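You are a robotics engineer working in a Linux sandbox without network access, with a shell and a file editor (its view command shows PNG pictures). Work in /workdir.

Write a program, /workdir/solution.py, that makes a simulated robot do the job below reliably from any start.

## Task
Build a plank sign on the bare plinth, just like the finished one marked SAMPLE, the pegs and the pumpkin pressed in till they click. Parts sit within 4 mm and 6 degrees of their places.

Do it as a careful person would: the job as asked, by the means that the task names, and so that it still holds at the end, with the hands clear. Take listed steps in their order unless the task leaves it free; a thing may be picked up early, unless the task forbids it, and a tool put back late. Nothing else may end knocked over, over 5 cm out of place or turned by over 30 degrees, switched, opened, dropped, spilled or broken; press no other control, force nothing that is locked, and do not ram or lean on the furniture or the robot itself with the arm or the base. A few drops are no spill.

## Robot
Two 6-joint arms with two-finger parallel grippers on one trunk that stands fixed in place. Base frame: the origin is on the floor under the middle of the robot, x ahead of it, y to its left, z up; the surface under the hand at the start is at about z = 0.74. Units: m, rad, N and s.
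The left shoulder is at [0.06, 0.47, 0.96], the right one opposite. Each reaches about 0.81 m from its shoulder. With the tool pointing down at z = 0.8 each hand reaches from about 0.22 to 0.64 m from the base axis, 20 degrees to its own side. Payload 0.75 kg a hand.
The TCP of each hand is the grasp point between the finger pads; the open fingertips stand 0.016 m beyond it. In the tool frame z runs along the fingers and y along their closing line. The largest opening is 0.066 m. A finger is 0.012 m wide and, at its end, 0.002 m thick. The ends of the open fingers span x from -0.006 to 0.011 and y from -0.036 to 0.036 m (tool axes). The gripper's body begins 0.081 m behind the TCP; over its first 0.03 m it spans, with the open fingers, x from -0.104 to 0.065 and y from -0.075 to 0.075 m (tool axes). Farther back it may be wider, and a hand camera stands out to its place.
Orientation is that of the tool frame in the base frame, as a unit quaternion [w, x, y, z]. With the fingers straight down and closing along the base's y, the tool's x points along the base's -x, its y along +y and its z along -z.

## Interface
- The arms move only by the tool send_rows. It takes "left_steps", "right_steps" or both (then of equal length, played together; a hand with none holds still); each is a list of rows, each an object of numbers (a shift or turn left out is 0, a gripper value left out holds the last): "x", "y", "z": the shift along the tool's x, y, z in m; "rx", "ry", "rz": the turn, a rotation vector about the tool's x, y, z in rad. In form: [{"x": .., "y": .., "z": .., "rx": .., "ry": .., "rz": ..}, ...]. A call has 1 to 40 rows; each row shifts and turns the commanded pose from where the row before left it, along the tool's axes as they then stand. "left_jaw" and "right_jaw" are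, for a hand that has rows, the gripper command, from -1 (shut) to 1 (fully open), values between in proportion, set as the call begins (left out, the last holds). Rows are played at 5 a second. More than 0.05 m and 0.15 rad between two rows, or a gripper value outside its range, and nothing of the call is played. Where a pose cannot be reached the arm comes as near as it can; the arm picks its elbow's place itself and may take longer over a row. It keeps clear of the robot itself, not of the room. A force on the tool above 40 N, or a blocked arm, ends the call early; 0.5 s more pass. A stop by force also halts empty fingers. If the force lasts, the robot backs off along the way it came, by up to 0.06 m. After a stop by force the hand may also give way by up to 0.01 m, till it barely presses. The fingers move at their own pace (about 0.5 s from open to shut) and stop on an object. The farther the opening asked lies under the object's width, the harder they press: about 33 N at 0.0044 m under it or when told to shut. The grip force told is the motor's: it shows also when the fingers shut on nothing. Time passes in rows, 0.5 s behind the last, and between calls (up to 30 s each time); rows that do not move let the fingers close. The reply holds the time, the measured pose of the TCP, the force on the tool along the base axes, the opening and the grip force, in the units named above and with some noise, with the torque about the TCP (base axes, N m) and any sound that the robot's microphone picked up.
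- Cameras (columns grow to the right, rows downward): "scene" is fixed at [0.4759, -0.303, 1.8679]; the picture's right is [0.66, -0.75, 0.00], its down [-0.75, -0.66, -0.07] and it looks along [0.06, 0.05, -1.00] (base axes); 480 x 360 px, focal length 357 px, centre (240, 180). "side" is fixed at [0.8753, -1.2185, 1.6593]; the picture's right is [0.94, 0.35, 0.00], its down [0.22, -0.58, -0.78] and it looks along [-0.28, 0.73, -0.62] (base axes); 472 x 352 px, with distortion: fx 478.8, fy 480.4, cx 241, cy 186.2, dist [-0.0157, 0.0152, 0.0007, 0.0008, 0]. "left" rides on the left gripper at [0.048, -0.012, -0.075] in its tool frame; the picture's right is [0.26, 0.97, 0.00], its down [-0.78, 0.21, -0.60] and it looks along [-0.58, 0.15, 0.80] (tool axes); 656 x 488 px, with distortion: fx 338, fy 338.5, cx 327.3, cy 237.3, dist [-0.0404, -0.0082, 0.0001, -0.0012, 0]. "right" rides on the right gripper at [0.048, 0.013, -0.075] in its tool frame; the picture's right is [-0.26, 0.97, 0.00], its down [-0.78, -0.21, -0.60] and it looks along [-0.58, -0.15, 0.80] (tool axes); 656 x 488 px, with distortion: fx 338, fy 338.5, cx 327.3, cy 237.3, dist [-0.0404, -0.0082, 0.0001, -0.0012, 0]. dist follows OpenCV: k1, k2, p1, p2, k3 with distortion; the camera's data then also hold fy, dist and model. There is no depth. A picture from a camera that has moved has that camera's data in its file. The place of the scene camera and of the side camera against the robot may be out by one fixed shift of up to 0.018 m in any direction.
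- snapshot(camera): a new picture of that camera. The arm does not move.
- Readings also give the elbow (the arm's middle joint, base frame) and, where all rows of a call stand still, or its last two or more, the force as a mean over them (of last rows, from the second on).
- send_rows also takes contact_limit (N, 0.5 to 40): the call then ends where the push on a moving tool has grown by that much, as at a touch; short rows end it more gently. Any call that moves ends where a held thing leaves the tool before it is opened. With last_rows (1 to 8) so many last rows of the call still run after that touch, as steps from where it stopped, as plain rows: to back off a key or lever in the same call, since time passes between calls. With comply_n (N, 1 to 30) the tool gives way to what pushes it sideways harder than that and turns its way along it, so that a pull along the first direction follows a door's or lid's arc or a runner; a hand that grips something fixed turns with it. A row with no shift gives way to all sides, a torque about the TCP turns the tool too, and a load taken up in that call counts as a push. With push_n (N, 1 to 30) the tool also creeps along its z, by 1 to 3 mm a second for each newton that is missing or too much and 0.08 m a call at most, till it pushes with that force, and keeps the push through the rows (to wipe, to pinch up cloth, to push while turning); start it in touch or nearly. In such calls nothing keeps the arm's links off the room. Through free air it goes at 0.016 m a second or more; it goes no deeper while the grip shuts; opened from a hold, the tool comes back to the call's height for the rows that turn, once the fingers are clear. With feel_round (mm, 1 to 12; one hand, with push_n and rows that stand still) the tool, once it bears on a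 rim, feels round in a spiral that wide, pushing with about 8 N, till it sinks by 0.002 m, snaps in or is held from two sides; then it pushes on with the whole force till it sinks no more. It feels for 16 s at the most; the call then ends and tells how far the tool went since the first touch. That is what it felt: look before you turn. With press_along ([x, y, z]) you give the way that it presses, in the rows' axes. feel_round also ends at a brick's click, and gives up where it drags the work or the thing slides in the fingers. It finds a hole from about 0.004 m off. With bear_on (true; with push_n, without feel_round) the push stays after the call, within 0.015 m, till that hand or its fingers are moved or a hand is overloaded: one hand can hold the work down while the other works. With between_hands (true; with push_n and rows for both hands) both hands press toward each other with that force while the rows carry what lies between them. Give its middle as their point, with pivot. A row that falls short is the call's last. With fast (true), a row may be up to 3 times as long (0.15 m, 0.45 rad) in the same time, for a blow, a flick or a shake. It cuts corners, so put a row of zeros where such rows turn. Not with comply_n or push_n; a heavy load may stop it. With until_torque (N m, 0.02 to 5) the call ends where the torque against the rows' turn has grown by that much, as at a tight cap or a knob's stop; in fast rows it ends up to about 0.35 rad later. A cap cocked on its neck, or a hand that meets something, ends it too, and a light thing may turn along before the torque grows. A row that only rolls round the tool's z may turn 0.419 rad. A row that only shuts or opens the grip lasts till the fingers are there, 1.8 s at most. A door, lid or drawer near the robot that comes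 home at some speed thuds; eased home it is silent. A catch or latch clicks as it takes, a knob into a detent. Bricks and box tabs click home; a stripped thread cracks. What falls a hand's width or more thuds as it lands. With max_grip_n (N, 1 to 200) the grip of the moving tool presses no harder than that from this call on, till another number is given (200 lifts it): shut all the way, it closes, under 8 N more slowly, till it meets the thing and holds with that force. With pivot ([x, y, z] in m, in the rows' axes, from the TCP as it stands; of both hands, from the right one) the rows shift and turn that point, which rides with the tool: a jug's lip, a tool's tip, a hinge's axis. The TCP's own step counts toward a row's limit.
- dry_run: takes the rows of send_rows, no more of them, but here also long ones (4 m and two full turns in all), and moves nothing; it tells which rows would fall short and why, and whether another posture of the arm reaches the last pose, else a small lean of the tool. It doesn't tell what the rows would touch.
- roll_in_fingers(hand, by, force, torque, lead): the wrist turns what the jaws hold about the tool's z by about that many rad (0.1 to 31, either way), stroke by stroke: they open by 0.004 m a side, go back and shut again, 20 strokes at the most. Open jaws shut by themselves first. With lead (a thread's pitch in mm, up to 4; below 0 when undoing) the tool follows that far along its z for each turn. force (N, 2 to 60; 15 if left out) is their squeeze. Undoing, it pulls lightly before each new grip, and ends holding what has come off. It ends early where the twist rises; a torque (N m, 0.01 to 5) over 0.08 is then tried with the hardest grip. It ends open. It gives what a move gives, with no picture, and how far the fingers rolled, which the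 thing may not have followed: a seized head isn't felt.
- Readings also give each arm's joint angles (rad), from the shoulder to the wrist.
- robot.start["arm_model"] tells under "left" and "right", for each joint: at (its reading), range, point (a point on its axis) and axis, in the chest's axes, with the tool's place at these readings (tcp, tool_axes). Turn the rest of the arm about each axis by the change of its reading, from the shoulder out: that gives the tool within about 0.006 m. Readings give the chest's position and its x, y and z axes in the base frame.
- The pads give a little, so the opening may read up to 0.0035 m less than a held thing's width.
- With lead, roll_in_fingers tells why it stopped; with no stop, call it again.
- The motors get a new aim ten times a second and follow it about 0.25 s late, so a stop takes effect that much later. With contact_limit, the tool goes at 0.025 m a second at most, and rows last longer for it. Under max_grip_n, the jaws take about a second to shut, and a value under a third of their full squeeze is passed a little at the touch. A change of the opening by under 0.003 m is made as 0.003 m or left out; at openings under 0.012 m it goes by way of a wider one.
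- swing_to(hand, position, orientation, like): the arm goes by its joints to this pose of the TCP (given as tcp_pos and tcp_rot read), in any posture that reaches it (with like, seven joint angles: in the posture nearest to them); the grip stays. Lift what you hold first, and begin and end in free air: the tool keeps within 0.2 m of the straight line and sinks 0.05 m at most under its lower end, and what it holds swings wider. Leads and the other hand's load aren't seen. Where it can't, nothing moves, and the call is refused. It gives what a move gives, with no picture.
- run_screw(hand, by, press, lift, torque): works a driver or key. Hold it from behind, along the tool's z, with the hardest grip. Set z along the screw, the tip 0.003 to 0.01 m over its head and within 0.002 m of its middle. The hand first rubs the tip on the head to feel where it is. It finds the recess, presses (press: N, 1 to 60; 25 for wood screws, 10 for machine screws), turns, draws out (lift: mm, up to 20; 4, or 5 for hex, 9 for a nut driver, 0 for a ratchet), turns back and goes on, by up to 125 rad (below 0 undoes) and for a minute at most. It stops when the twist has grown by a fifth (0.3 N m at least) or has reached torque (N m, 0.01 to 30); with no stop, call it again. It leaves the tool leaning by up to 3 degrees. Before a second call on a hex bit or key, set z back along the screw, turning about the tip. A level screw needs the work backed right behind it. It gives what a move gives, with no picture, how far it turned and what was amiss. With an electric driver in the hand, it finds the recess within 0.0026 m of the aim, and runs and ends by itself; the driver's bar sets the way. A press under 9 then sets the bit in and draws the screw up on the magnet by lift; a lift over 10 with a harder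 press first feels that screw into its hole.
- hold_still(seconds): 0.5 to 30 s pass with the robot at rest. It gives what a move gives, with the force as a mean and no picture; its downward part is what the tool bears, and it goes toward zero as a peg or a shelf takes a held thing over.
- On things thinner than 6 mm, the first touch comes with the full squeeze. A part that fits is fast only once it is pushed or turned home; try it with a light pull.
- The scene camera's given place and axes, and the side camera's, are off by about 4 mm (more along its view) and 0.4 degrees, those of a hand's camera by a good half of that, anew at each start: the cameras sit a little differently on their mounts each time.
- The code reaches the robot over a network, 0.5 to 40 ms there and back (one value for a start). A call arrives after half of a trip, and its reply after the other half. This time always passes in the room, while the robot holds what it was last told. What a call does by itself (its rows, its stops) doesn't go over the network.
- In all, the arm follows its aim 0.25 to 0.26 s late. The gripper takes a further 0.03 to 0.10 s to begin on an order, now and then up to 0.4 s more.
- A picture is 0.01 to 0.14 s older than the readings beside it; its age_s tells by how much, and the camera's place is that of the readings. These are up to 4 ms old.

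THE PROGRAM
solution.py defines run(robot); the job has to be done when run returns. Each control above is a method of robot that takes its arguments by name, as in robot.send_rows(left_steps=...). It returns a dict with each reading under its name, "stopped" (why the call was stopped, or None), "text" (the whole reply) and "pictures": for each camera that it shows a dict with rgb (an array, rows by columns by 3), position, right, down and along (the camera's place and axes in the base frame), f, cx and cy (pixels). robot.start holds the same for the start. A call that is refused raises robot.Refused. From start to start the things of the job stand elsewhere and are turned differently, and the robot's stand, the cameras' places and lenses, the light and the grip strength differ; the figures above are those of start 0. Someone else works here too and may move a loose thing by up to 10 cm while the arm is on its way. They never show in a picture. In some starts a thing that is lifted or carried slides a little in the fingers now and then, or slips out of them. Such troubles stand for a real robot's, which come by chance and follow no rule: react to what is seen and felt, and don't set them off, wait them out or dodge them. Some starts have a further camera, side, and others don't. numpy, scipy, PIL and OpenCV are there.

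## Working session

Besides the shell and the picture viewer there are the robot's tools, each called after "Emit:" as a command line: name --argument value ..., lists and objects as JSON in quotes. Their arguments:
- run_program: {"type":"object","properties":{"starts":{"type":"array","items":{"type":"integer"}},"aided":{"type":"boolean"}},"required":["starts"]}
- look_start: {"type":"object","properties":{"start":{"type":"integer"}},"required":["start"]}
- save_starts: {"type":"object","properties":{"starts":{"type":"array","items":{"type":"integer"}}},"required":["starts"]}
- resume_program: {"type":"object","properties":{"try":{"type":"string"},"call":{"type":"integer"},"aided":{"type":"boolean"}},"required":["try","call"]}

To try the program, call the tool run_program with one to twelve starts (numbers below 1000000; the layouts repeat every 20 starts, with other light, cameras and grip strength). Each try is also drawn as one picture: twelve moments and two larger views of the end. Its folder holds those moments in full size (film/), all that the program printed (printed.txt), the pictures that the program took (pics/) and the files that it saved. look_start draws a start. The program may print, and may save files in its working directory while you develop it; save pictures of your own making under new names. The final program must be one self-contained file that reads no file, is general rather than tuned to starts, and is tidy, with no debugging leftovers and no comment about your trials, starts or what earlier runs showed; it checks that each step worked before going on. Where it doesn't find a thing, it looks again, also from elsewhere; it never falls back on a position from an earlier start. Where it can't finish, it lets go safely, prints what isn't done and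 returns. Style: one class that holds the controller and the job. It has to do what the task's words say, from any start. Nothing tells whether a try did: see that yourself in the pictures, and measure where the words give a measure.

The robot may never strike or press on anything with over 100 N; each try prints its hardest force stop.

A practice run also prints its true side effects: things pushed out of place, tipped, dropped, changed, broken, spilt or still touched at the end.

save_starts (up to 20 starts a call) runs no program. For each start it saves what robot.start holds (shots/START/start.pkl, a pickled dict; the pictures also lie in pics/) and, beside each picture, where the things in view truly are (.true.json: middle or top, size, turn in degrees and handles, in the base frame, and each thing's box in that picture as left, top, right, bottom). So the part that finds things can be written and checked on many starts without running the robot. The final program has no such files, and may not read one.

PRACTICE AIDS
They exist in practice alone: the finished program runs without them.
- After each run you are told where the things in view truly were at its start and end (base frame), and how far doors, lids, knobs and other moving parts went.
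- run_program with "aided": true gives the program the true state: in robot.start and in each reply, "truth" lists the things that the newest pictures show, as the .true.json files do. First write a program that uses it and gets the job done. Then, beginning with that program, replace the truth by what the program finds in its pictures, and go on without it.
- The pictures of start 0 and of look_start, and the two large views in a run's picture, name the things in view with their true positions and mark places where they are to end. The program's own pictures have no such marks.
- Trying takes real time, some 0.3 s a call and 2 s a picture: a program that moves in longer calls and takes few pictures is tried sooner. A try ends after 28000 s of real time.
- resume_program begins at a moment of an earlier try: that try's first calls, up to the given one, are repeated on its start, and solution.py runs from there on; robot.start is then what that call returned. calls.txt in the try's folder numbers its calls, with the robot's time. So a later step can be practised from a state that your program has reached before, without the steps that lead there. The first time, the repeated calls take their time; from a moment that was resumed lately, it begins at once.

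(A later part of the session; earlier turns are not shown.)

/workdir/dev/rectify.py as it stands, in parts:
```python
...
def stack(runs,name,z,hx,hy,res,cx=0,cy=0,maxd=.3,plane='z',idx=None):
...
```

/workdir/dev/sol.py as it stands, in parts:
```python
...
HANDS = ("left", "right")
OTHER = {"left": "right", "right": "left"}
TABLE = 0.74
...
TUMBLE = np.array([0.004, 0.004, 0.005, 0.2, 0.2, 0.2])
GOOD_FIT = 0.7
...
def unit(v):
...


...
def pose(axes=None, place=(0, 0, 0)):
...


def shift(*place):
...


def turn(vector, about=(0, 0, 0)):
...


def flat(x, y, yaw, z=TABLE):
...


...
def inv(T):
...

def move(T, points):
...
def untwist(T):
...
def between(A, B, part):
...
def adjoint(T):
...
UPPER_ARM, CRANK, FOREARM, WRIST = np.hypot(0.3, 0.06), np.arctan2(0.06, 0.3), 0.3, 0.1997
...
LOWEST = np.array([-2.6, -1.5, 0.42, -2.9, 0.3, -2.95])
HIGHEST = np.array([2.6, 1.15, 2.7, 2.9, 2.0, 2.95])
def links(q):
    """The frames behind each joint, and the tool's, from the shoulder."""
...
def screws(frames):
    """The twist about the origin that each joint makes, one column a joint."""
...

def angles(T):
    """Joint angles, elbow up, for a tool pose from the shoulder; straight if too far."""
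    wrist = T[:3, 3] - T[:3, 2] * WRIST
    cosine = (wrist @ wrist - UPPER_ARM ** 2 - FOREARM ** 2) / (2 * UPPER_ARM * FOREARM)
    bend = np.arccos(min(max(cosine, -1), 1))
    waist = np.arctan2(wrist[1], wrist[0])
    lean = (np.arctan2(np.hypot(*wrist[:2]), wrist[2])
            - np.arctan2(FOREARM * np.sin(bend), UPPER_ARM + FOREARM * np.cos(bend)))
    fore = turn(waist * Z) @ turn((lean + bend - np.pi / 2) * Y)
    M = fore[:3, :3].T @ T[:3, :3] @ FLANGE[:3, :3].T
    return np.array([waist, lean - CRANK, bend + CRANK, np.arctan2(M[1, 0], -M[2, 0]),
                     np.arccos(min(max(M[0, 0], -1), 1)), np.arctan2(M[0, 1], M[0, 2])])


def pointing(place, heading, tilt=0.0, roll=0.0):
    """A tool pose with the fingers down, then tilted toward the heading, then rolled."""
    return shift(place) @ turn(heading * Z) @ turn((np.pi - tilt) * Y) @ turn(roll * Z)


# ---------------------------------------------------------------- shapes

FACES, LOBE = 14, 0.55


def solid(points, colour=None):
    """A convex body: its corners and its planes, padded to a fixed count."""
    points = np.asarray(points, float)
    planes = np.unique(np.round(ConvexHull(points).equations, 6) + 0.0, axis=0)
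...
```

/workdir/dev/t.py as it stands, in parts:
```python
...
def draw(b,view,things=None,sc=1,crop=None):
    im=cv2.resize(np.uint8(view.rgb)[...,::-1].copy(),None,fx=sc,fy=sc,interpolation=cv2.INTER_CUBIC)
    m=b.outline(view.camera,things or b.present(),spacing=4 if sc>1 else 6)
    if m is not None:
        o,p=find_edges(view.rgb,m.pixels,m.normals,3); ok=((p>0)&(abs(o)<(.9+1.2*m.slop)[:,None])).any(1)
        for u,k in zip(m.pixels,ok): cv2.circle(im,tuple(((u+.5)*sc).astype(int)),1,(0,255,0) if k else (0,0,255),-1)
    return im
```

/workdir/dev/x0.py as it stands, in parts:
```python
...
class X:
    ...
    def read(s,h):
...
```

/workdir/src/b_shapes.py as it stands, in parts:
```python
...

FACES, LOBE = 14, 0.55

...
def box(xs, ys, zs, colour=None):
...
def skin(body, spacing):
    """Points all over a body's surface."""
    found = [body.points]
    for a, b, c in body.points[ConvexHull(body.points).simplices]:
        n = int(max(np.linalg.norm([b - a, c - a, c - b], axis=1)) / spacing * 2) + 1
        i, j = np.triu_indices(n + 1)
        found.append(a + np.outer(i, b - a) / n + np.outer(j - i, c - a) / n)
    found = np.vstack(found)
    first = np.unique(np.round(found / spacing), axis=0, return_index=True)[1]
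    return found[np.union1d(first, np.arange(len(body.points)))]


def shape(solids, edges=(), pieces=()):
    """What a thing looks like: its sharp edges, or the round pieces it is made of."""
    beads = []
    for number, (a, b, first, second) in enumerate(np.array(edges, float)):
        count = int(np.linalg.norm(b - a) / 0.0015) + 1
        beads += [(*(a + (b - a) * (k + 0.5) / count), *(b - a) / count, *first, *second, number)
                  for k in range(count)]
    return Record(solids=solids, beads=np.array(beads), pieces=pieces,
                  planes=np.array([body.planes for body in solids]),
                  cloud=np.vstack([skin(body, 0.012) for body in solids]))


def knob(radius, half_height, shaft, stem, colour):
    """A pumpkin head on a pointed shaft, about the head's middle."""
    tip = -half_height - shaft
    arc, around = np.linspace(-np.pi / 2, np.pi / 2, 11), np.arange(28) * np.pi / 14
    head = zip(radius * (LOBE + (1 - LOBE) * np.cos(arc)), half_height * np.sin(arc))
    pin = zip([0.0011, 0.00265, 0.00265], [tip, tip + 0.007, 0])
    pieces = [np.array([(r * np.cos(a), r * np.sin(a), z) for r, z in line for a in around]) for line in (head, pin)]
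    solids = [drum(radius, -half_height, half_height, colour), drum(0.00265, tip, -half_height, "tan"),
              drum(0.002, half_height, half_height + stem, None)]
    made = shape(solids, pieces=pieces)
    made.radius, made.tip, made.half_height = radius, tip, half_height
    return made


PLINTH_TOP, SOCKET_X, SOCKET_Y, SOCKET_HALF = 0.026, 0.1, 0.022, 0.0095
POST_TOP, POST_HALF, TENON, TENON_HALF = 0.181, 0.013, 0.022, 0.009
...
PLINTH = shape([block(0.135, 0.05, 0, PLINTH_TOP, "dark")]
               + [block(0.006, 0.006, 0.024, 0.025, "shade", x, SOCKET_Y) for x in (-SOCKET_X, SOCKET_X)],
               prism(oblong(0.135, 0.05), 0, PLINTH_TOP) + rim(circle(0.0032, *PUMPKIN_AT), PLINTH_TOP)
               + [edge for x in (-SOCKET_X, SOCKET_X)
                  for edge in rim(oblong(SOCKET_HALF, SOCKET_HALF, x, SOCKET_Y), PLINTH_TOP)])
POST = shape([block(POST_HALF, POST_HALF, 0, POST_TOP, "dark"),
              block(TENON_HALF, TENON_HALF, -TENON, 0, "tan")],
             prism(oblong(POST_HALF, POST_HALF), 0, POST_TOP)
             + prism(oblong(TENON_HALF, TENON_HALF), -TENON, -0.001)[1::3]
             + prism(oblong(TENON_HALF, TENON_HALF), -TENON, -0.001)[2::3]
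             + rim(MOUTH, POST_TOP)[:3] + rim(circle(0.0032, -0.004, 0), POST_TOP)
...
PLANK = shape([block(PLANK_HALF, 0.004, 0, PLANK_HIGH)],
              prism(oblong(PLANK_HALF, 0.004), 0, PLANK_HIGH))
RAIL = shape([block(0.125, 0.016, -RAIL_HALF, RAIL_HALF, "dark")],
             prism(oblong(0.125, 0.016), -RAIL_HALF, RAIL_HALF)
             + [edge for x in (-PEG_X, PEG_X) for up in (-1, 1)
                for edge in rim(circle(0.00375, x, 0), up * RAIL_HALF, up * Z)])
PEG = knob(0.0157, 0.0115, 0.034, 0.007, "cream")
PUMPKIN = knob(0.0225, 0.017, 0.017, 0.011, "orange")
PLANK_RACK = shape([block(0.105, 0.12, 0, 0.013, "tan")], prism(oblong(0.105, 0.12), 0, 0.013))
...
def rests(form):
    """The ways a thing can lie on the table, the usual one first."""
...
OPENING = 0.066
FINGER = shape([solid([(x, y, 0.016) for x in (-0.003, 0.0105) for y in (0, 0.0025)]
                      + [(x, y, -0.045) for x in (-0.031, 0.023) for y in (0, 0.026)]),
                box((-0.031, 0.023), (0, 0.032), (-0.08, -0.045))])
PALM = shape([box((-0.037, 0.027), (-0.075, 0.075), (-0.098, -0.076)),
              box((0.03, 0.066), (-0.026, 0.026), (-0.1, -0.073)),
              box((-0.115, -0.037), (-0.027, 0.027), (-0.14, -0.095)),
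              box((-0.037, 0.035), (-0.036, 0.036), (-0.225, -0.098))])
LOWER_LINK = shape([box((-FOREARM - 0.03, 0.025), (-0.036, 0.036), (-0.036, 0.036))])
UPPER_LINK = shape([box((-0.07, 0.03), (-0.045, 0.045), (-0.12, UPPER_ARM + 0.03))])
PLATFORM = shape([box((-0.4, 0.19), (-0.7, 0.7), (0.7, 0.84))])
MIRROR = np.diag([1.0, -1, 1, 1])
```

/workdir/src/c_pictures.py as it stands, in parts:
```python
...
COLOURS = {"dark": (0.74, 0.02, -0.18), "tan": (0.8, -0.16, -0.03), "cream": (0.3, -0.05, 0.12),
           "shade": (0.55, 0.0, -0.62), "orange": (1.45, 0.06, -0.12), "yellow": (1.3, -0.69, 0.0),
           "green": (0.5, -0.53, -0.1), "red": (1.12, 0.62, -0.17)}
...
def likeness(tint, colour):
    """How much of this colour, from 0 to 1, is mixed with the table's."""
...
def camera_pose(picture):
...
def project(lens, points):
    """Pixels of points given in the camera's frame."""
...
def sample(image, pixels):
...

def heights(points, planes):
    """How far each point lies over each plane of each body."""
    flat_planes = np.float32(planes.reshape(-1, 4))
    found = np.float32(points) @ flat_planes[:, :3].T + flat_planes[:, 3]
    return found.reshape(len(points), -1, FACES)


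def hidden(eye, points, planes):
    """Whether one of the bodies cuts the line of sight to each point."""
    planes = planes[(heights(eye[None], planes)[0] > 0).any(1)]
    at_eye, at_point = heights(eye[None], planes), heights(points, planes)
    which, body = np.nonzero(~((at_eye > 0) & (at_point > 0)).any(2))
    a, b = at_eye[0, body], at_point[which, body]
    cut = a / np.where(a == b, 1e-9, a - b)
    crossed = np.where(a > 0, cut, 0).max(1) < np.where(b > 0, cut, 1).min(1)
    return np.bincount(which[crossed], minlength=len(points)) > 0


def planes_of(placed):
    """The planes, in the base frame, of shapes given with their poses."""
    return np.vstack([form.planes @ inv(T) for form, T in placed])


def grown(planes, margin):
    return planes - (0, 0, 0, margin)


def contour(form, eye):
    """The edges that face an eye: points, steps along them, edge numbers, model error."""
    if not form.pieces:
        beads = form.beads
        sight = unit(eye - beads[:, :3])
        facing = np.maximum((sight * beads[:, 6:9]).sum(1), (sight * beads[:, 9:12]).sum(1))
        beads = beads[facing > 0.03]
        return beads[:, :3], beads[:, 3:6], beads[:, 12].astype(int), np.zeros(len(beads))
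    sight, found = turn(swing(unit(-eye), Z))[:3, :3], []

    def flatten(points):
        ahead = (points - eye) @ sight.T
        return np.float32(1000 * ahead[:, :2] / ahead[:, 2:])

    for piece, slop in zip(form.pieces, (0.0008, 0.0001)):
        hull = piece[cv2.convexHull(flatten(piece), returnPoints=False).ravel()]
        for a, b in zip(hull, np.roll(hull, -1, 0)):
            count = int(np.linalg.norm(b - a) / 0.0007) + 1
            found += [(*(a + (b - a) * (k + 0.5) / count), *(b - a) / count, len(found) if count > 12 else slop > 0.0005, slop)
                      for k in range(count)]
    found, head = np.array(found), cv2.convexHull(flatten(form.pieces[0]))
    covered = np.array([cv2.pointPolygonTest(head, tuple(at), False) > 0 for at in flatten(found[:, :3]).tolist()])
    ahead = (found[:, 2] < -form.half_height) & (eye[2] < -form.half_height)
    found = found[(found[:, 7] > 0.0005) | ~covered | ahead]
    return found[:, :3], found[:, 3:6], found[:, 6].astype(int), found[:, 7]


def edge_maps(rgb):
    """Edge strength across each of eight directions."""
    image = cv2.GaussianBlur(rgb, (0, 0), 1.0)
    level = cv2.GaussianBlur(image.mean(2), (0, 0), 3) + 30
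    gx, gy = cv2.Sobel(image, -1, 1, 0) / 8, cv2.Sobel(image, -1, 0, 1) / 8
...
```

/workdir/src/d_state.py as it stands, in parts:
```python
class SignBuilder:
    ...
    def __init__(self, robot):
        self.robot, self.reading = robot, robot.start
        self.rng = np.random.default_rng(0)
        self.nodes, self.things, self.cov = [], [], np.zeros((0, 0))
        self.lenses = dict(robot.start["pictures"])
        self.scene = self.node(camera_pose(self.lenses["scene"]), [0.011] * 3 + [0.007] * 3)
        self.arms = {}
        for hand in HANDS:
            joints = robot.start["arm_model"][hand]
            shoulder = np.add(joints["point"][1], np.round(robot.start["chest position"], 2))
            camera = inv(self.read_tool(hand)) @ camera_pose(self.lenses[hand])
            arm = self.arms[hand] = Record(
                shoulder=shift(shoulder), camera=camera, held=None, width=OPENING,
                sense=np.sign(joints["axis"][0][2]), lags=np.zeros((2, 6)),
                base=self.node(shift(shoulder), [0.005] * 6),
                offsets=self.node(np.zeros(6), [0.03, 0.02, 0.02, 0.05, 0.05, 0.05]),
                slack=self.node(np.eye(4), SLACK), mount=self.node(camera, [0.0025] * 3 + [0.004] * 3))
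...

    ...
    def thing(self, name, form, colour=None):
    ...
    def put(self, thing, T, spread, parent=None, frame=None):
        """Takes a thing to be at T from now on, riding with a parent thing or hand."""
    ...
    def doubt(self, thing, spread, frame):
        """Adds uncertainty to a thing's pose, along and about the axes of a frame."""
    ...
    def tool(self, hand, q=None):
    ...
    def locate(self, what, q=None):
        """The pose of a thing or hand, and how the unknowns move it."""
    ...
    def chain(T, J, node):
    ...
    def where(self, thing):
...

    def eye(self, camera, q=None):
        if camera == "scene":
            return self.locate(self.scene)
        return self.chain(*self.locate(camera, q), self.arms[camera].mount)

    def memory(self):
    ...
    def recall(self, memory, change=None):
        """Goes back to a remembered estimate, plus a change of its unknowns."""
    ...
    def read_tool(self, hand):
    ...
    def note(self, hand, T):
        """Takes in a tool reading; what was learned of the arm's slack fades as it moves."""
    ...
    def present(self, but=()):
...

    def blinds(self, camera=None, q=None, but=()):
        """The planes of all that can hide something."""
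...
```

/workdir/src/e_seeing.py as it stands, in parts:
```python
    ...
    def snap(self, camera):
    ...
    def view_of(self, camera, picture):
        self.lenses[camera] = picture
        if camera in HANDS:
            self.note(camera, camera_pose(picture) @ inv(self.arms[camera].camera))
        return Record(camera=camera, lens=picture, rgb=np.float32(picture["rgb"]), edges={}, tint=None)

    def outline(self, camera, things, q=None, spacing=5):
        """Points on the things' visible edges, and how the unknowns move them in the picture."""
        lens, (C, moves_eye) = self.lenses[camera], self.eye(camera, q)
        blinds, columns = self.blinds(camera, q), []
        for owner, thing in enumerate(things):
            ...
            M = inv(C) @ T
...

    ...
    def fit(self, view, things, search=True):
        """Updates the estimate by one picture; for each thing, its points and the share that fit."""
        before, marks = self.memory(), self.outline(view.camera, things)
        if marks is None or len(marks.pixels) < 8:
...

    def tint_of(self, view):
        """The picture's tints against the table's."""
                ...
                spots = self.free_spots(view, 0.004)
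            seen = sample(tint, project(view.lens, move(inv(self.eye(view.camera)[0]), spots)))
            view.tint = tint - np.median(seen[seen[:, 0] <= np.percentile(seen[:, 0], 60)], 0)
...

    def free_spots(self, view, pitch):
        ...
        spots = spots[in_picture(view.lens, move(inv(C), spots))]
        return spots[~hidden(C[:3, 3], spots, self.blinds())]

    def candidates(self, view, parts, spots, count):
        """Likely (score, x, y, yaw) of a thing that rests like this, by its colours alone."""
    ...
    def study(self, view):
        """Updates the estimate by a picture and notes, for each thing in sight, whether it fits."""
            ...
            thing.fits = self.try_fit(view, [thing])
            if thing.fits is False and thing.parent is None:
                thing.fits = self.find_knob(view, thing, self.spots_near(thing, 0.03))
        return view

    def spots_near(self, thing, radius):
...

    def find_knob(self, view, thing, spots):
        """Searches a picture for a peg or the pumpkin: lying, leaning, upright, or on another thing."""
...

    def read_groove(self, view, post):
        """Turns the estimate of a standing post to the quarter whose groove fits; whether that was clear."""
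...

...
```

View /workdir/dev/a.png

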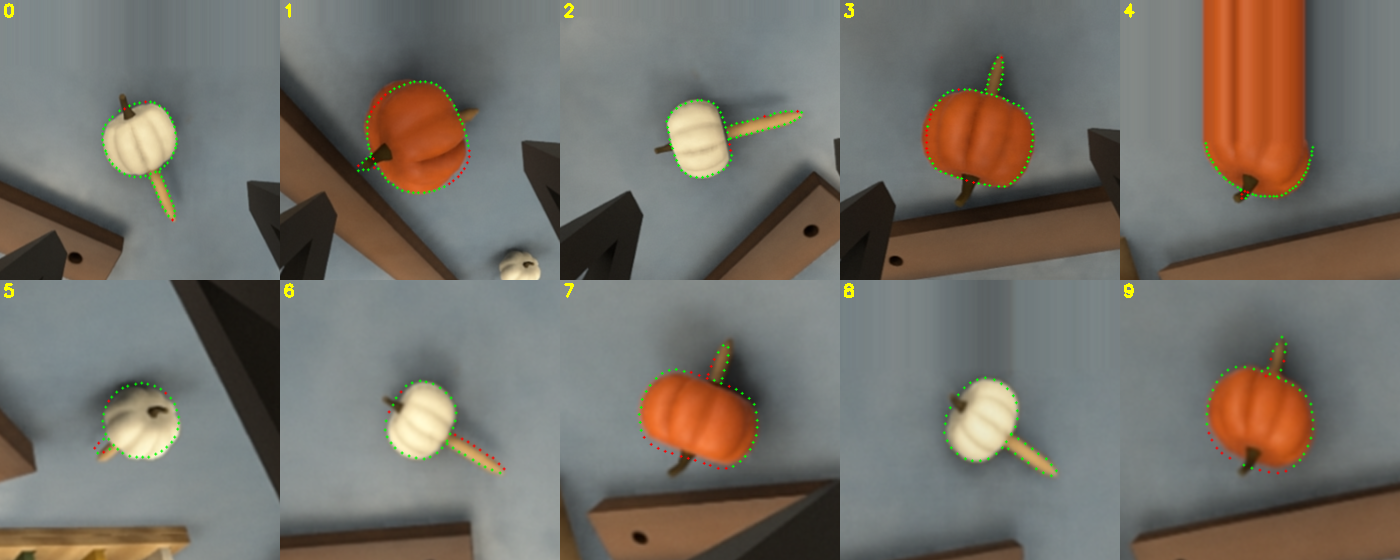

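```bash
cd /workdir; python - <<'EOF'
s=open('src/a_geometry.py').read()
a=s.index('def angles(T):'); b=s.index('def pointing')
s=s[:a]+'''def angles(T):
    """Joint angles, elbow up, for tool poses from the shoulder; the arm straight if too far."""
    x, y, z = np.moveaxis(T[..., :3, 3] - T[..., :3, 2] * WRIST, -1, 0)
    cosine = (x * x + y * y + z * z - UPPER_ARM ** 2 - FOREARM ** 2) / (2 * UPPER_ARM * FOREARM)
    bend, waist = np.arccos(np.clip(cosine, -1, 1)), np.arctan2(y, x)
    lean = np.arctan2(np.hypot(x, y), z) - np.arctan2(FOREARM * np.sin(bend), UPPER_ARM + FOREARM * np.cos(bend))
    c, s, up, out = np.cos(waist), np.sin(waist), np.cos(lean + bend), np.sin(lean + bend)
    fore = np.stack([c * out, s * out, up, -s, c, 0 * c, -c * up, -s * up, out], -1)
    M = fore.reshape(fore.shape[:-1] + (3, 3)) @ T[..., :3, :3]
    return np.stack([waist, lean - CRANK, bend + CRANK, np.arctan2(M[..., 1, 2], -M[..., 2, 2]),
                     np.arccos(np.clip(M[..., 0, 2], -1, 1)), np.arctan2(M[..., 0, 1], -M[..., 0, 0])], -1)


def strain(q):
    """How awkward postures are: infinite beyond the joints' limits, small well within them."""
    room = np.minimum(q - LOWEST, HIGHEST - q)
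    return np.where((room > 0).all(-1), np.exp(-np.maximum(room, 0) / 0.17) @ (1, 1, 2, 1, 1, 1), np.inf)


def friction(q):
    """How far a joint's aim has to lead it: row 0 going backward, row 1 going forward."""
    elbow = UPPER_ARM * np.sin(q[1] + CRANK)
    load = 22 * elbow + 4.1 * np.sin(q[1] + q[2])
    return np.array([[-2, -8 - 3 * load, -8, -4, -5, -4], [2, 22 - 2 * load, 8, 4, 5, 4]]) / 1000


'''+s[b:]
open('src/a_geometry.py','w').write(s)

s=open('src/b_shapes.py').read()
s=s.replace("FACES, LOBE = 14, 0.55","FACES = 14").replace("radius * (LOBE + (1 - LOBE) * np.cos(arc))","radius * (0.52 + 0.48 * np.cos(arc))")
s=s.replace("half_height + stem, None)]","half_height + stem, \"shade\")]")
s=s.replace("knob(0.0157, 0.0115, 0.034, 0.007","knob(0.0157, 0.0112, 0.034, 0.007").replace("knob(0.0225, 0.017, 0.017, 0.011","knob(0.023, 0.0168, 0.0175, 0.011")
s+='''
def planes_of(placed):
    """The planes, in the base frame, of shapes given with their poses."""
    return np.vstack([form.planes @ inv(T) for form, T in placed])


def heights(points, planes):
    """How far each point lies over each plane of each body."""
    rows = np.float32(planes.reshape(-1, 4))
    return (np.float32(points) @ rows[:, :3].T + rows[:, 3]).reshape(len(points), -1, FACES)


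def gap(form, T, planes):
    """How near a shape comes to any of the bodies, up to 0.1 m."""
    points = move(T, form.cloud)
    middle = (points.min(0) + points.max(0)) / 2
    near = heights(middle[None], planes)[0].max(1) < np.linalg.norm(np.ptp(points, axis=0)) / 2 + 0.06
    return min(0.1, heights(points, planes[near]).max(2).min()) if near.any() else 0.1


def grasp(point, closing, approach, tilt, depth, width, cost):
    """A tool pose that pinches a point, depth behind the fingertips, tilted about the closing line."""
    axes = turn(tilt * closing)[:3, :3] @ np.c_[np.cross(closing, approach), closing, approach]
    return Record(T=pose(axes, point) @ shift(-0.0035, 0, depth - 0.016), width=width, cost=cost, skew=0.0)


def grasps(form):
    """The ways to take hold of a thing, in its own frame."""
    both, found = (1, -1), []
    if form.pieces:
        for side, tilt, depth in itertools.product(both, np.radians(np.arange(-120, 121, 10)), (0.01, 0.007)):
            depth += 0.4 * (form.radius - PEG.radius)
            cost = 0.9 * abs(tilt) + (0.15 if tilt < 0 else 0) - 40 * depth
            found.append(grasp(0 * Z, side * Y, -Z, tilt, depth, 2 * form.radius, cost))
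    elif form is POST:
        for closing, tilt, height in itertools.product((Y, -Y, X, -X), np.radians(np.arange(-90, 91, 15)), (0.166, 0.12)):
            cost = 0.5 * abs(tilt) + 0.4 * abs(closing[0]) - 3 * height
            found.append(grasp(height * Z, closing, -Z, tilt, 0.014, 2 * POST_HALF, cost))
    elif form is PLANK:
        for side, tilt, x in itertools.product(both, np.radians(np.arange(-30, 31, 10)), (0, -0.015, 0.015)):
            found.append(grasp((x, 0, 0.024), side * Y, -Z, tilt, 0.01, 0.008, abs(tilt) + 10 * abs(x)))
    elif form is RAIL:
        for side, up, tilt, x in itertools.product(both, both, np.radians(np.arange(-45, 46, 15)), (0, -0.03, 0.03)):
            for closing, approach, width in ((Y, Z, 0.032), (Z, Y, 0.016)):
                found.append(grasp((x, 0, 0), side * closing, up * approach, tilt, 0.004 - 0.004 * abs(tilt), width,
                                   0.7 * abs(tilt) + 10 * abs(x)))
    elif form is PLINTH:
        for end, side, tilt in itertools.product(both, both, np.radians(np.arange(-45, 46, 15))):
            for closing, wall in ((end * X, 0.135 - SOCKET_X - SOCKET_HALF), (Y, 0.05 - SOCKET_Y - SOCKET_HALF)):
                point = np.array([end * SOCKET_X, SOCKET_Y, PLINTH_TOP - 0.002]) + closing * (SOCKET_HALF + wall / 2)
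                found.append(grasp(point, side * closing, -Z, tilt, 0.007 - 0.005 * abs(tilt), wall, abs(tilt)))
    return found

'''
s=s.replace('''MIRROR = np.diag''','''ROOM = shape([box((-0.4, 1.5), (-1.2, 1.2), (0.5, TABLE)), box((-0.4, 0.19), (-0.7, 0.7), (0.7, 0.84))])
MIRROR = np.diag''').replace('''PLATFORM = shape([box((-0.4, 0.19), (-0.7, 0.7), (0.7, 0.84))])
''','')
s=s.replace('''    found = [body.points]
    for a, b, c in''','''    found = [body.points]
    for a, b, c in''')
s=s.replace("def shape(solids, edges=(), pieces=()):","def shape(solids, edges=(), pieces=(), spacing=0.012):").replace("skin(body, 0.012) for","skin(body, spacing) for")
s=s.replace("(0.7, 0.84))])\nMIRROR","(0.7, 0.84))], spacing=1)\nMIRROR")
open('src/b_shapes.py','w').write(s)

s=open('src/c_pictures.py').read()
a=s.index('def heights('); b=s.index('def hidden(')
s=s[:a]+s[b:]
a=s.index('def planes_of('); b=s.index('def grown(')
s=s[:a]+s[b:]
open('src/c_pictures.py','w').write(s)

s=open('src/d_state.py').read()
a=s.index('    def blinds(')
s=s[:a]+'''    def blinds(self, view):
        """The planes of all that can hide something from a view."""
        limbs = [limb for hand in HANDS
                 for limb in (self.limbs(hand, view.q, view.width) if hand == view.camera else self.limbs(hand))]
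        things = [grown(planes_of([(form, T)]), -0.3 * form.radius if form.pieces else -0.0003)
                  for form, T in self.placed(self.present())]
        return np.vstack(things + [grown(planes_of(limbs), 0.0015), ROOM.planes[1:]])

'''
s=s.replace('''    def eye(self, camera, q=None):
        if camera == "scene":
            return self.locate(self.scene)
        return self.chain(*self.locate(camera, q), self.arms[camera].mount)
''','''    def eye(self, view):
        if view.camera == "scene":
            return self.locate(self.scene)
        return self.chain(*self.locate(view.camera, view.q), self.arms[view.camera].mount)
''')
s=s.replace("sense=np.sign(joints[\"axis\"][0][2]), lags=np.zeros((2, 6)),","sense=np.sign(joints[\"axis\"][0][2]), lags=np.zeros((2, 6)), anchored=False,")
open('src/d_state.py','w').write(s)

s=open('src/e_seeing.py').read()
s=s.replace('''        self.lenses[camera] = picture
        if camera in HANDS:
            self.note(camera, camera_pose(picture) @ inv(self.arms[camera].camera))
        return Record(camera=camera, lens=picture, rgb=np.float32(picture["rgb"]), edges={}, tint=None)
''','''        view = Record(camera=camera, lens=picture, rgb=np.float32(picture["rgb"]), edges={}, tint=None)
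        if camera in HANDS:
            arm = self.arms[camera]
            self.note(camera, camera_pose(picture) @ inv(arm.camera))
            view.q, view.width = arm.q, arm.width
        return view
''')
s=s.replace("def outline(self, camera, things, q=None, spacing=5):","def outline(self, view, things, spacing=5):")
s=s.replace('''        lens, (C, moves_eye) = self.lenses[camera], self.eye(camera, q)
        blinds, columns = self.blinds(camera, q), []''','''        lens, (C, moves_eye), blinds, columns = view.lens, self.eye(view), self.blinds(view), []''')
s=s.replace("self.outline(view.camera,","self.outline(view,").replace("self.eye(view.camera)","self.eye(view)").replace("self.blinds())","self.blinds(view))")
s=s.replace('''            if thing.fits is False and thing.parent is None:
                thing.fits = self.find_knob(view, thing, self.spots_near(thing, 0.03))
''','')
a=s.index('    def find_knob('); b=s.index('    def read_groove(')
s=s[:a]+'''    def knob_options(self, view, thing, spots):
        """How a peg or the pumpkin may rest at these spots, by colour: (score, pose), best first."""
        options = [(mark, flat(x, y, yaw) @ rest) for rest in rests(thing.form)
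                   for mark, x, y, yaw in self.candidates(view, [(thing.form, rest, None)], spots, 3)]
        return sorted((option for option in options if option[0] > 0.2), key=lambda option: -option[0])

    def fit_knob(self, views, thing, spots):
        """Settles on the guess at a peg or the pumpkin that fits all the views best."""
        before, tried = self.memory(), []
        options = [option for view in views for option in self.knob_options(view, thing, spots)[:4]]
        for _, T in options:
            self.put(thing, T, TUMBLE)
            for view in views + views:
                self.doubt(thing, TUMBLE / 6, shift(self.where(thing)[:3, 3]))
                self.fit(view, [thing])
            count, share = np.hstack([self.fit(view, [thing], search=False) for view in views])
            colours = np.mean([self.colour_match(view, thing) for view in views])
            if count.sum() >= 25 and count @ share / count.sum() > GOOD_FIT and colours > 0.3:
                tried.append((count @ share / count.sum() + colours, self.memory()))
            self.recall(before)
        self.tried = [mark for mark, _ in tried]
        if tried:
            self.recall(max(tried, key=lambda option: option[0])[1])
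        return bool(tried)

    def colour_match(self, view, thing):
        """How well the middle of a thing's bodies shows the colours they should have."""
        M, marks = inv(self.eye(view)[0]) @ self.where(thing), []
        for body in thing.form.solids:
            middle = body.points.mean(0)
            points = move(M, middle + 0.5 * (body.points - middle))
            tint = sample(self.tint_of(view), project(view.lens, points))
            marks.append(likeness(tint, COLOURS[thing.colour or body.colour]).mean())
        return np.average(marks, weights=[2, 2, 1][:len(marks)])

'''+s[b:]
open('src/e_seeing.py','w').write(s)
s=open('dev/t.py').read()
s=s.replace("b.outline(view.camera,","b.outline(view,")
open('dev/t.py','w').write(s)
EOF
cat > src/f_moving.py <<'EOF'
    # ------------------------------------------------------------ moving

    def solve(self, hand, T):
        """The joint readings that bring the tool truly to T (one pose or many)."""
        arm = self.arms[hand]
        return angles(inv(arm.base.value) @ np.asarray(T) @ inv(arm.slack.value)) - arm.offsets.value

    def take_in(self, reply):
        self.reading = {**self.reading, **reply}
        for hand, arm in self.arms.items():
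            self.note(hand, self.read_tool(hand))
            arm.width = max(self.reading[hand + "_width"], 0.0)

    def send(self, hand, aims, jaw=None):
        """Plays joint aims as rows."""
        arm = self.arms[hand]
        extra = {} if jaw is None else {hand + "_jaw": float(np.clip(2 * jaw / OPENING - 1, -1, 1))}
        for first in range(0, len(aims), 40):
            poses = [links(aim)[6] for aim in [arm.aim] + aims[first:first + 40]]
            rows = [dict(zip(("x", "y", "z", "rx", "ry", "rz"), untwist(inv(A) @ B).tolist()))
                    for A, B in zip(poses, poses[1:])]
            reply = self.robot.send_rows(**{hand + "_steps": rows}, **extra)
            self.take_in(reply)
            arm.aim = aims[first:first + 40][-1]
            if reply["stopped"]:
                arm.aim, arm.anchored = arm.q, False
                raise RuntimeError(f"the {hand} arm was stopped: {reply['stopped']}")

    def follow(self, hand, path, pace=1.0, free=True):
        """Moves through joint postures, each joint's aim leading it by its friction."""
        arm, joints = self.arms[hand], np.arange(6)
        aims, last, way = [arm.aim], arm.q, np.full(6, -1)
        for q in spaced([arm.q] + list(path), pace):
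            moving = np.abs(q - last) > 0.0012
            way, last = np.where(moving, q > last, way), np.where(moving, q, last)
            aim = np.where(moving, q + (friction(q) + arm.lags)[way, joints], aims[-1])
            aims += spaced([aims[-1], aim], 1.2)
        self.send(hand, aims[1:] + aims[-1:])
        if free:
            for joint in joints[way >= 0]:
                arm.lags[way[joint], joint] += 0.6 * np.clip(last - arm.q, -0.02, 0.02)[joint]

    def steer(self, hand, poses, step=0.012, free=True):
        """Moves the tool along straight lines through true poses."""
        line, T = [], self.tool(hand)
        for U in poses:
            size = np.abs(untwist(inv(T) @ U)) / ([step] * 3 + [6 * step] * 3)
            count = int(size.max()) + 1
            line, T = line + [between(T, U, (k + 1) / count) for k in range(count)], U
        path = self.solve(hand, line)
        if (path < LOWEST - 0.09).any() or (path > HIGHEST + 0.09).any():
            raise RuntimeError(f"a line is out of the {hand} arm's reach")
        self.follow(hand, path, free=free)

    def settle(self, hand, T, point=(0, 0, 0), within=0.001, tries=5):
        """Corrects the tool's pose till a point that rides with it is in place; the miss."""
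        for attempt in range(tries + 1):
            miss = move(T, point) - move(self.tool(hand), point)
            turned = np.linalg.norm(untwist(inv(T) @ self.tool(hand))[3:])
            if attempt == tries or np.linalg.norm(miss * (1, 1, 0.6)) < within and turned < 0.02:
                return miss
            frames = self.frames(hand)
            J = adjoint(shift(-move(frames[6], point))) @ screws(frames)
            error = np.r_[miss, untwist(T @ inv(frames[6]))[3:]]
            self.follow(hand, [self.arms[hand].q + fewest_joints(J, error)])

    def jaws(self, hand, width):
        self.send(hand, [self.arms[hand].aim] * 2, jaw=width)

    def anchor(self, hand):
        """Tells the robot the pose it is to hold, so that later rows start from a known one."""
        arm = self.arms[hand]
        T, m = arm.shoulder @ links(arm.aim)[6], arm.sense
        x, y, z, w = Rotation.from_matrix(T[:3, :3]).as_quat().tolist()
        like = np.insert(arm.aim * (m, 1, 1, m, 1, m), 2, 0).tolist()
        self.take_in(self.robot.swing_to(hand=hand, position=T[:3, 3].tolist(), orientation=[w, x, y, z], like=like))
        arm.anchored = True

    # ------------------------------------------------------------ keeping clear

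    def obstacles(self, but=(), arm=None):
        """The planes of the room, the things that no hand holds, and an arm with its load."""
        placed = self.placed([thing for thing in self.present(but) if thing.parent not in HANDS or thing.parent == arm])
        return planes_of([(ROOM, np.eye(4))] + placed + (self.limbs(arm) if arm else []))

    def room(self, hand, q, planes, width=None, load=None, finger_planes=None):
        """The least spare distance of an arm at q, and of its load (shape, pose in the tool)."""
        limbs = self.limbs(hand, q, width)
        near = planes if finger_planes is None else finger_planes
        gaps = [gap(*limb, near) - 0.002 for limb in limbs[:2]]
        gaps += [gap(*limbs[2], planes) - 0.007, gap(*limbs[3], planes) - 0.012]
        return min(gaps + ([gap(load[0], limbs[2][1] @ load[1], near)] if load else []))

    def route(self, hand, goal, planes):
        """Postures that lead an arm to a goal well clear of all else, or None."""
        arm = self.arms[hand]
        load = arm.held and (arm.held.form, arm.held.value)
        ends = [(self.tool(hand, q)[:3, 3], self.room(hand, q, planes, load=load)) for q in (arm.q, goal)]

        def clear(path):
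            postures = spaced(path, 0.5)
            for q in (postures[k] for k in self.rng.permutation(len(postures))):
                at = self.tool(hand, q)[:3, 3]
                need = min([0.022] + [spare + 0.2 * np.linalg.norm(at - end) - 0.002 for end, spare in ends])
                if self.room(hand, q, planes, load=load) < need:
                    return False
            return True

        def raised(q, by):
            return np.maximum(q - (0, by, 0, 0, 0, 0), LOWEST)

        ways = [[raised(arm.q, a)] * (a > 0) + [raised(goal, b)] * (b > 0)
                for a, b in sorted(itertools.product((0, 0.12, 0.25, 0.45), repeat=2), key=sum)]
        ways += [[raised(arm.q, a), self.resting(hand), raised(goal, b)] for a, b in ((0, 0), (0.2, 0.2), (0.4, 0.4))]
        ways += [[np.clip(raised(q, 0.25) + self.rng.normal(0, 0.25, 6), LOWEST, HIGHEST) for q in (arm.q, goal)]
                 for _ in range(60)]
        return next((way + [goal] for way in ways if clear([arm.q] + way + [goal])), None)

    def travel(self, hand, goal):
        """Goes through free air to a posture; the other arm makes way if it has to."""
        other, arm = OTHER[hand], self.arms[hand]
        self.make_way(hand, [goal])
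        path = self.route(hand, goal, self.obstacles(arm=other))
        if path is None and self.arms[other].held is None and not self.at_rest(other):
            self.rest(other)
            path = self.route(hand, goal, self.obstacles(arm=other))
        if path is None:
            raise RuntimeError(f"no clear way for the {hand} arm")
        self.follow(hand, path, pace=0.8 if arm.held else 1.0)

    def make_way(self, hand, postures):
        """Sends the other arm to rest if it is near any of these postures."""
        other, held = OTHER[hand], self.arms[hand].held
        planes = planes_of(self.limbs(other))
        near = min(self.room(hand, q, planes, load=held and (held.form, held.value)) for q in postures) < 0.02
        if near and self.arms[other].held is None and not self.at_rest(other):
            self.rest(other)

    def resting(self, hand):
        side = np.sign(self.arms[hand].shoulder[1, 3])
        return angles(pointing((0.2, 0.12 * side, 0.15), 0.55 * side))

    def at_rest(self, hand):
        return np.abs(self.arms[hand].q - self.resting(hand)).max() < 0.1

    def rest(self, hand):
        if not self.at_rest(hand):
            path = self.route(hand, self.resting(hand), self.obstacles(arm=OTHER[hand]))
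            if path is None:
                raise RuntimeError(f"no clear way to rest for the {hand} arm")
            self.follow(hand, path)
        if not self.arms[hand].anchored:
            self.anchor(hand)

    # ------------------------------------------------------------ choosing views

    def viewpoints(self, hand, target, distances):
        """Postures from which a hand's camera sees a point between its open fingers."""
        arm = self.arms[hand]
        bearing = np.arctan2(*(target - arm.shoulder[:3, 3])[1::-1])
        ray = arm.camera[:3, :3] @ unit([0, -0.25, 1])
        poses = []
        for heading, tilt, roll in itertools.product(np.arange(-3, 4) * 0.5, (-0.3, 0, 0.3, 0.6, 0.9), (0, -1.2, 1.2, 2.4, -2.4)):
            T = pointing(target, bearing + heading, tilt, roll)
            poses += [T @ shift(-arm.camera[:3, 3] - distance * ray) for distance in distances]
        postures = self.solve(hand, poses)
        return postures[strain(postures) < 1]

    def look(self, hand, things, target, distances=(0.17, 0.23, 0.3), avoid=(), unlike=None):
        """Takes a picture from where it tells most about these things, and studies it.

        The arm keeps off the postures that the other one is about to take, and off
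        the line of sight of an earlier view.
        """
        arm, other = self.arms[hand], OTHER[hand]
        if arm.width < OPENING - 0.004:
            self.jaws(hand, OPENING)
        planes = self.obstacles(arm=other if self.arms[other].held else None)
        planes = np.vstack([planes] + [grown(planes_of(self.limbs(other, q, OPENING)), 0.012) for q in avoid])
        postures, options = self.viewpoints(hand, target, distances), []
        for q in [arm.q] + list(postures[self.rng.permutation(len(postures))]):
            view = Record(camera=hand, lens=self.lenses[hand], q=q, width=OPENING)
            sight = unit(target - self.eye(view)[0][:3, 3])
            if unlike is not None and sight @ unit(target - self.eye(unlike)[0][:3, 3]) > 0.85:
                continue
            marks = self.outline(view, things, spacing=10) if self.room(hand, q, planes) > 0.018 else None
            if marks is not None:
                gain = np.eye(len(self.cov)) + (marks.across.T * marks.weight) @ marks.across @ self.cov
                effort = 0.7 * np.abs(q - arm.q).max() + 0.5 * (q is not arm.q)
                options.append((np.linalg.slogdet(gain)[1] + 2 * np.log(len(marks.pixels)) - effort, q))
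            if len(options) >= 70:
                break
        if not options:
            return None
        q = max(options, key=lambda option: option[0])[1]
        if q is not arm.q:
            self.travel(hand, q)
        return self.study(self.snap(hand))

EOF
cat >> src/a_geometry.py <<'EOF'

def spaced(path, pace):
    """The postures after the first, filled in so that each is one row from the one before."""
    found = []
    for a, b in zip(path, path[1:]):
        count = 1
        while True:
            steps = [a + (b - a) * k / count for k in range(count + 1)]
            tools = np.array([links(q)[6] for q in steps])
            shifts = np.linalg.norm(np.diff(tools[:, :3, 3], axis=0), axis=1)
            turns = np.linalg.norm(np.diff(tools[:, :3, :3], axis=0), axis=(1, 2)) / np.sqrt(2)
            excess = max(shifts.max() / 0.04, turns.max() / 0.12, np.abs(b - a).max() / count / 0.15) / pace
            if excess <= 1:
                break
            count = max(count + 1, int(count * excess))
        found += steps[1:]
    return found


def fewest_joints(J, error):
    """A joint step that mends a small pose error; each joint used adds some scatter of its own."""
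    weight, best = np.array([1, 1, 0.6, 0.06, 0.06, 0.06]), (np.inf, None)
    for used in itertools.product((0, 1), repeat=6):
        A = J * weight[:, None] * used
        step = np.linalg.solve(A.T @ A + 1e-5 * np.eye(6), A.T @ (weight * error))
        cost = np.sum((A @ step - weight * error) ** 2) + 0.0015 ** 2 * np.sum(A ** 2) + 0.002 * step @ step
        if any(used) and cost < best[0]:
            best = cost, step
    return best[1]

EOF
python - <<'EOF'
import sys; sys.path.insert(0,'/workdir/dev')
from t import *
q=np.array([.3,.2,1.1,.4,1.2,-.7]); print(angles(links(q)[6])-q, angles(np.array([links(q)[6]]*2)).shape)
print(pointing((0,0,0),0)[:3,:3], friction(q), friction(np.array([0,-.9,2,0,1,0])))
for f in (PEG,POST,PLANK,RAIL,PLINTH): print(len(grasps(f)),len(f.cloud))
print([len(f.cloud) for f in (FINGER,PALM,LOWER_LINK,ROOM)], angles(pointing((0.2, 0.12, 0.15), 0.55)))
EOF
```

```text
[ 0. -0.  0. -0.  0.  0.] (2, 6)
[[-1.  0.  0.]
 [ 0.  1.  0.]
 [-0.  0. -1.]] [[-0.002 -0.028 -0.008 -0.004 -0.005 -0.004]
 [ 0.002  0.009  0.008  0.004  0.005  0.004]] [[-0.002 -0.006 -0.008 -0.004 -0.005 -0.004]
 [ 0.002  0.023  0.008  0.004  0.005  0.004]]
100 60
104 156
42 72
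168 170
56 490
[147, 740, 781, 27] [ 0.54  -0.403  1.806  0.     1.739 -0.01 ]
```

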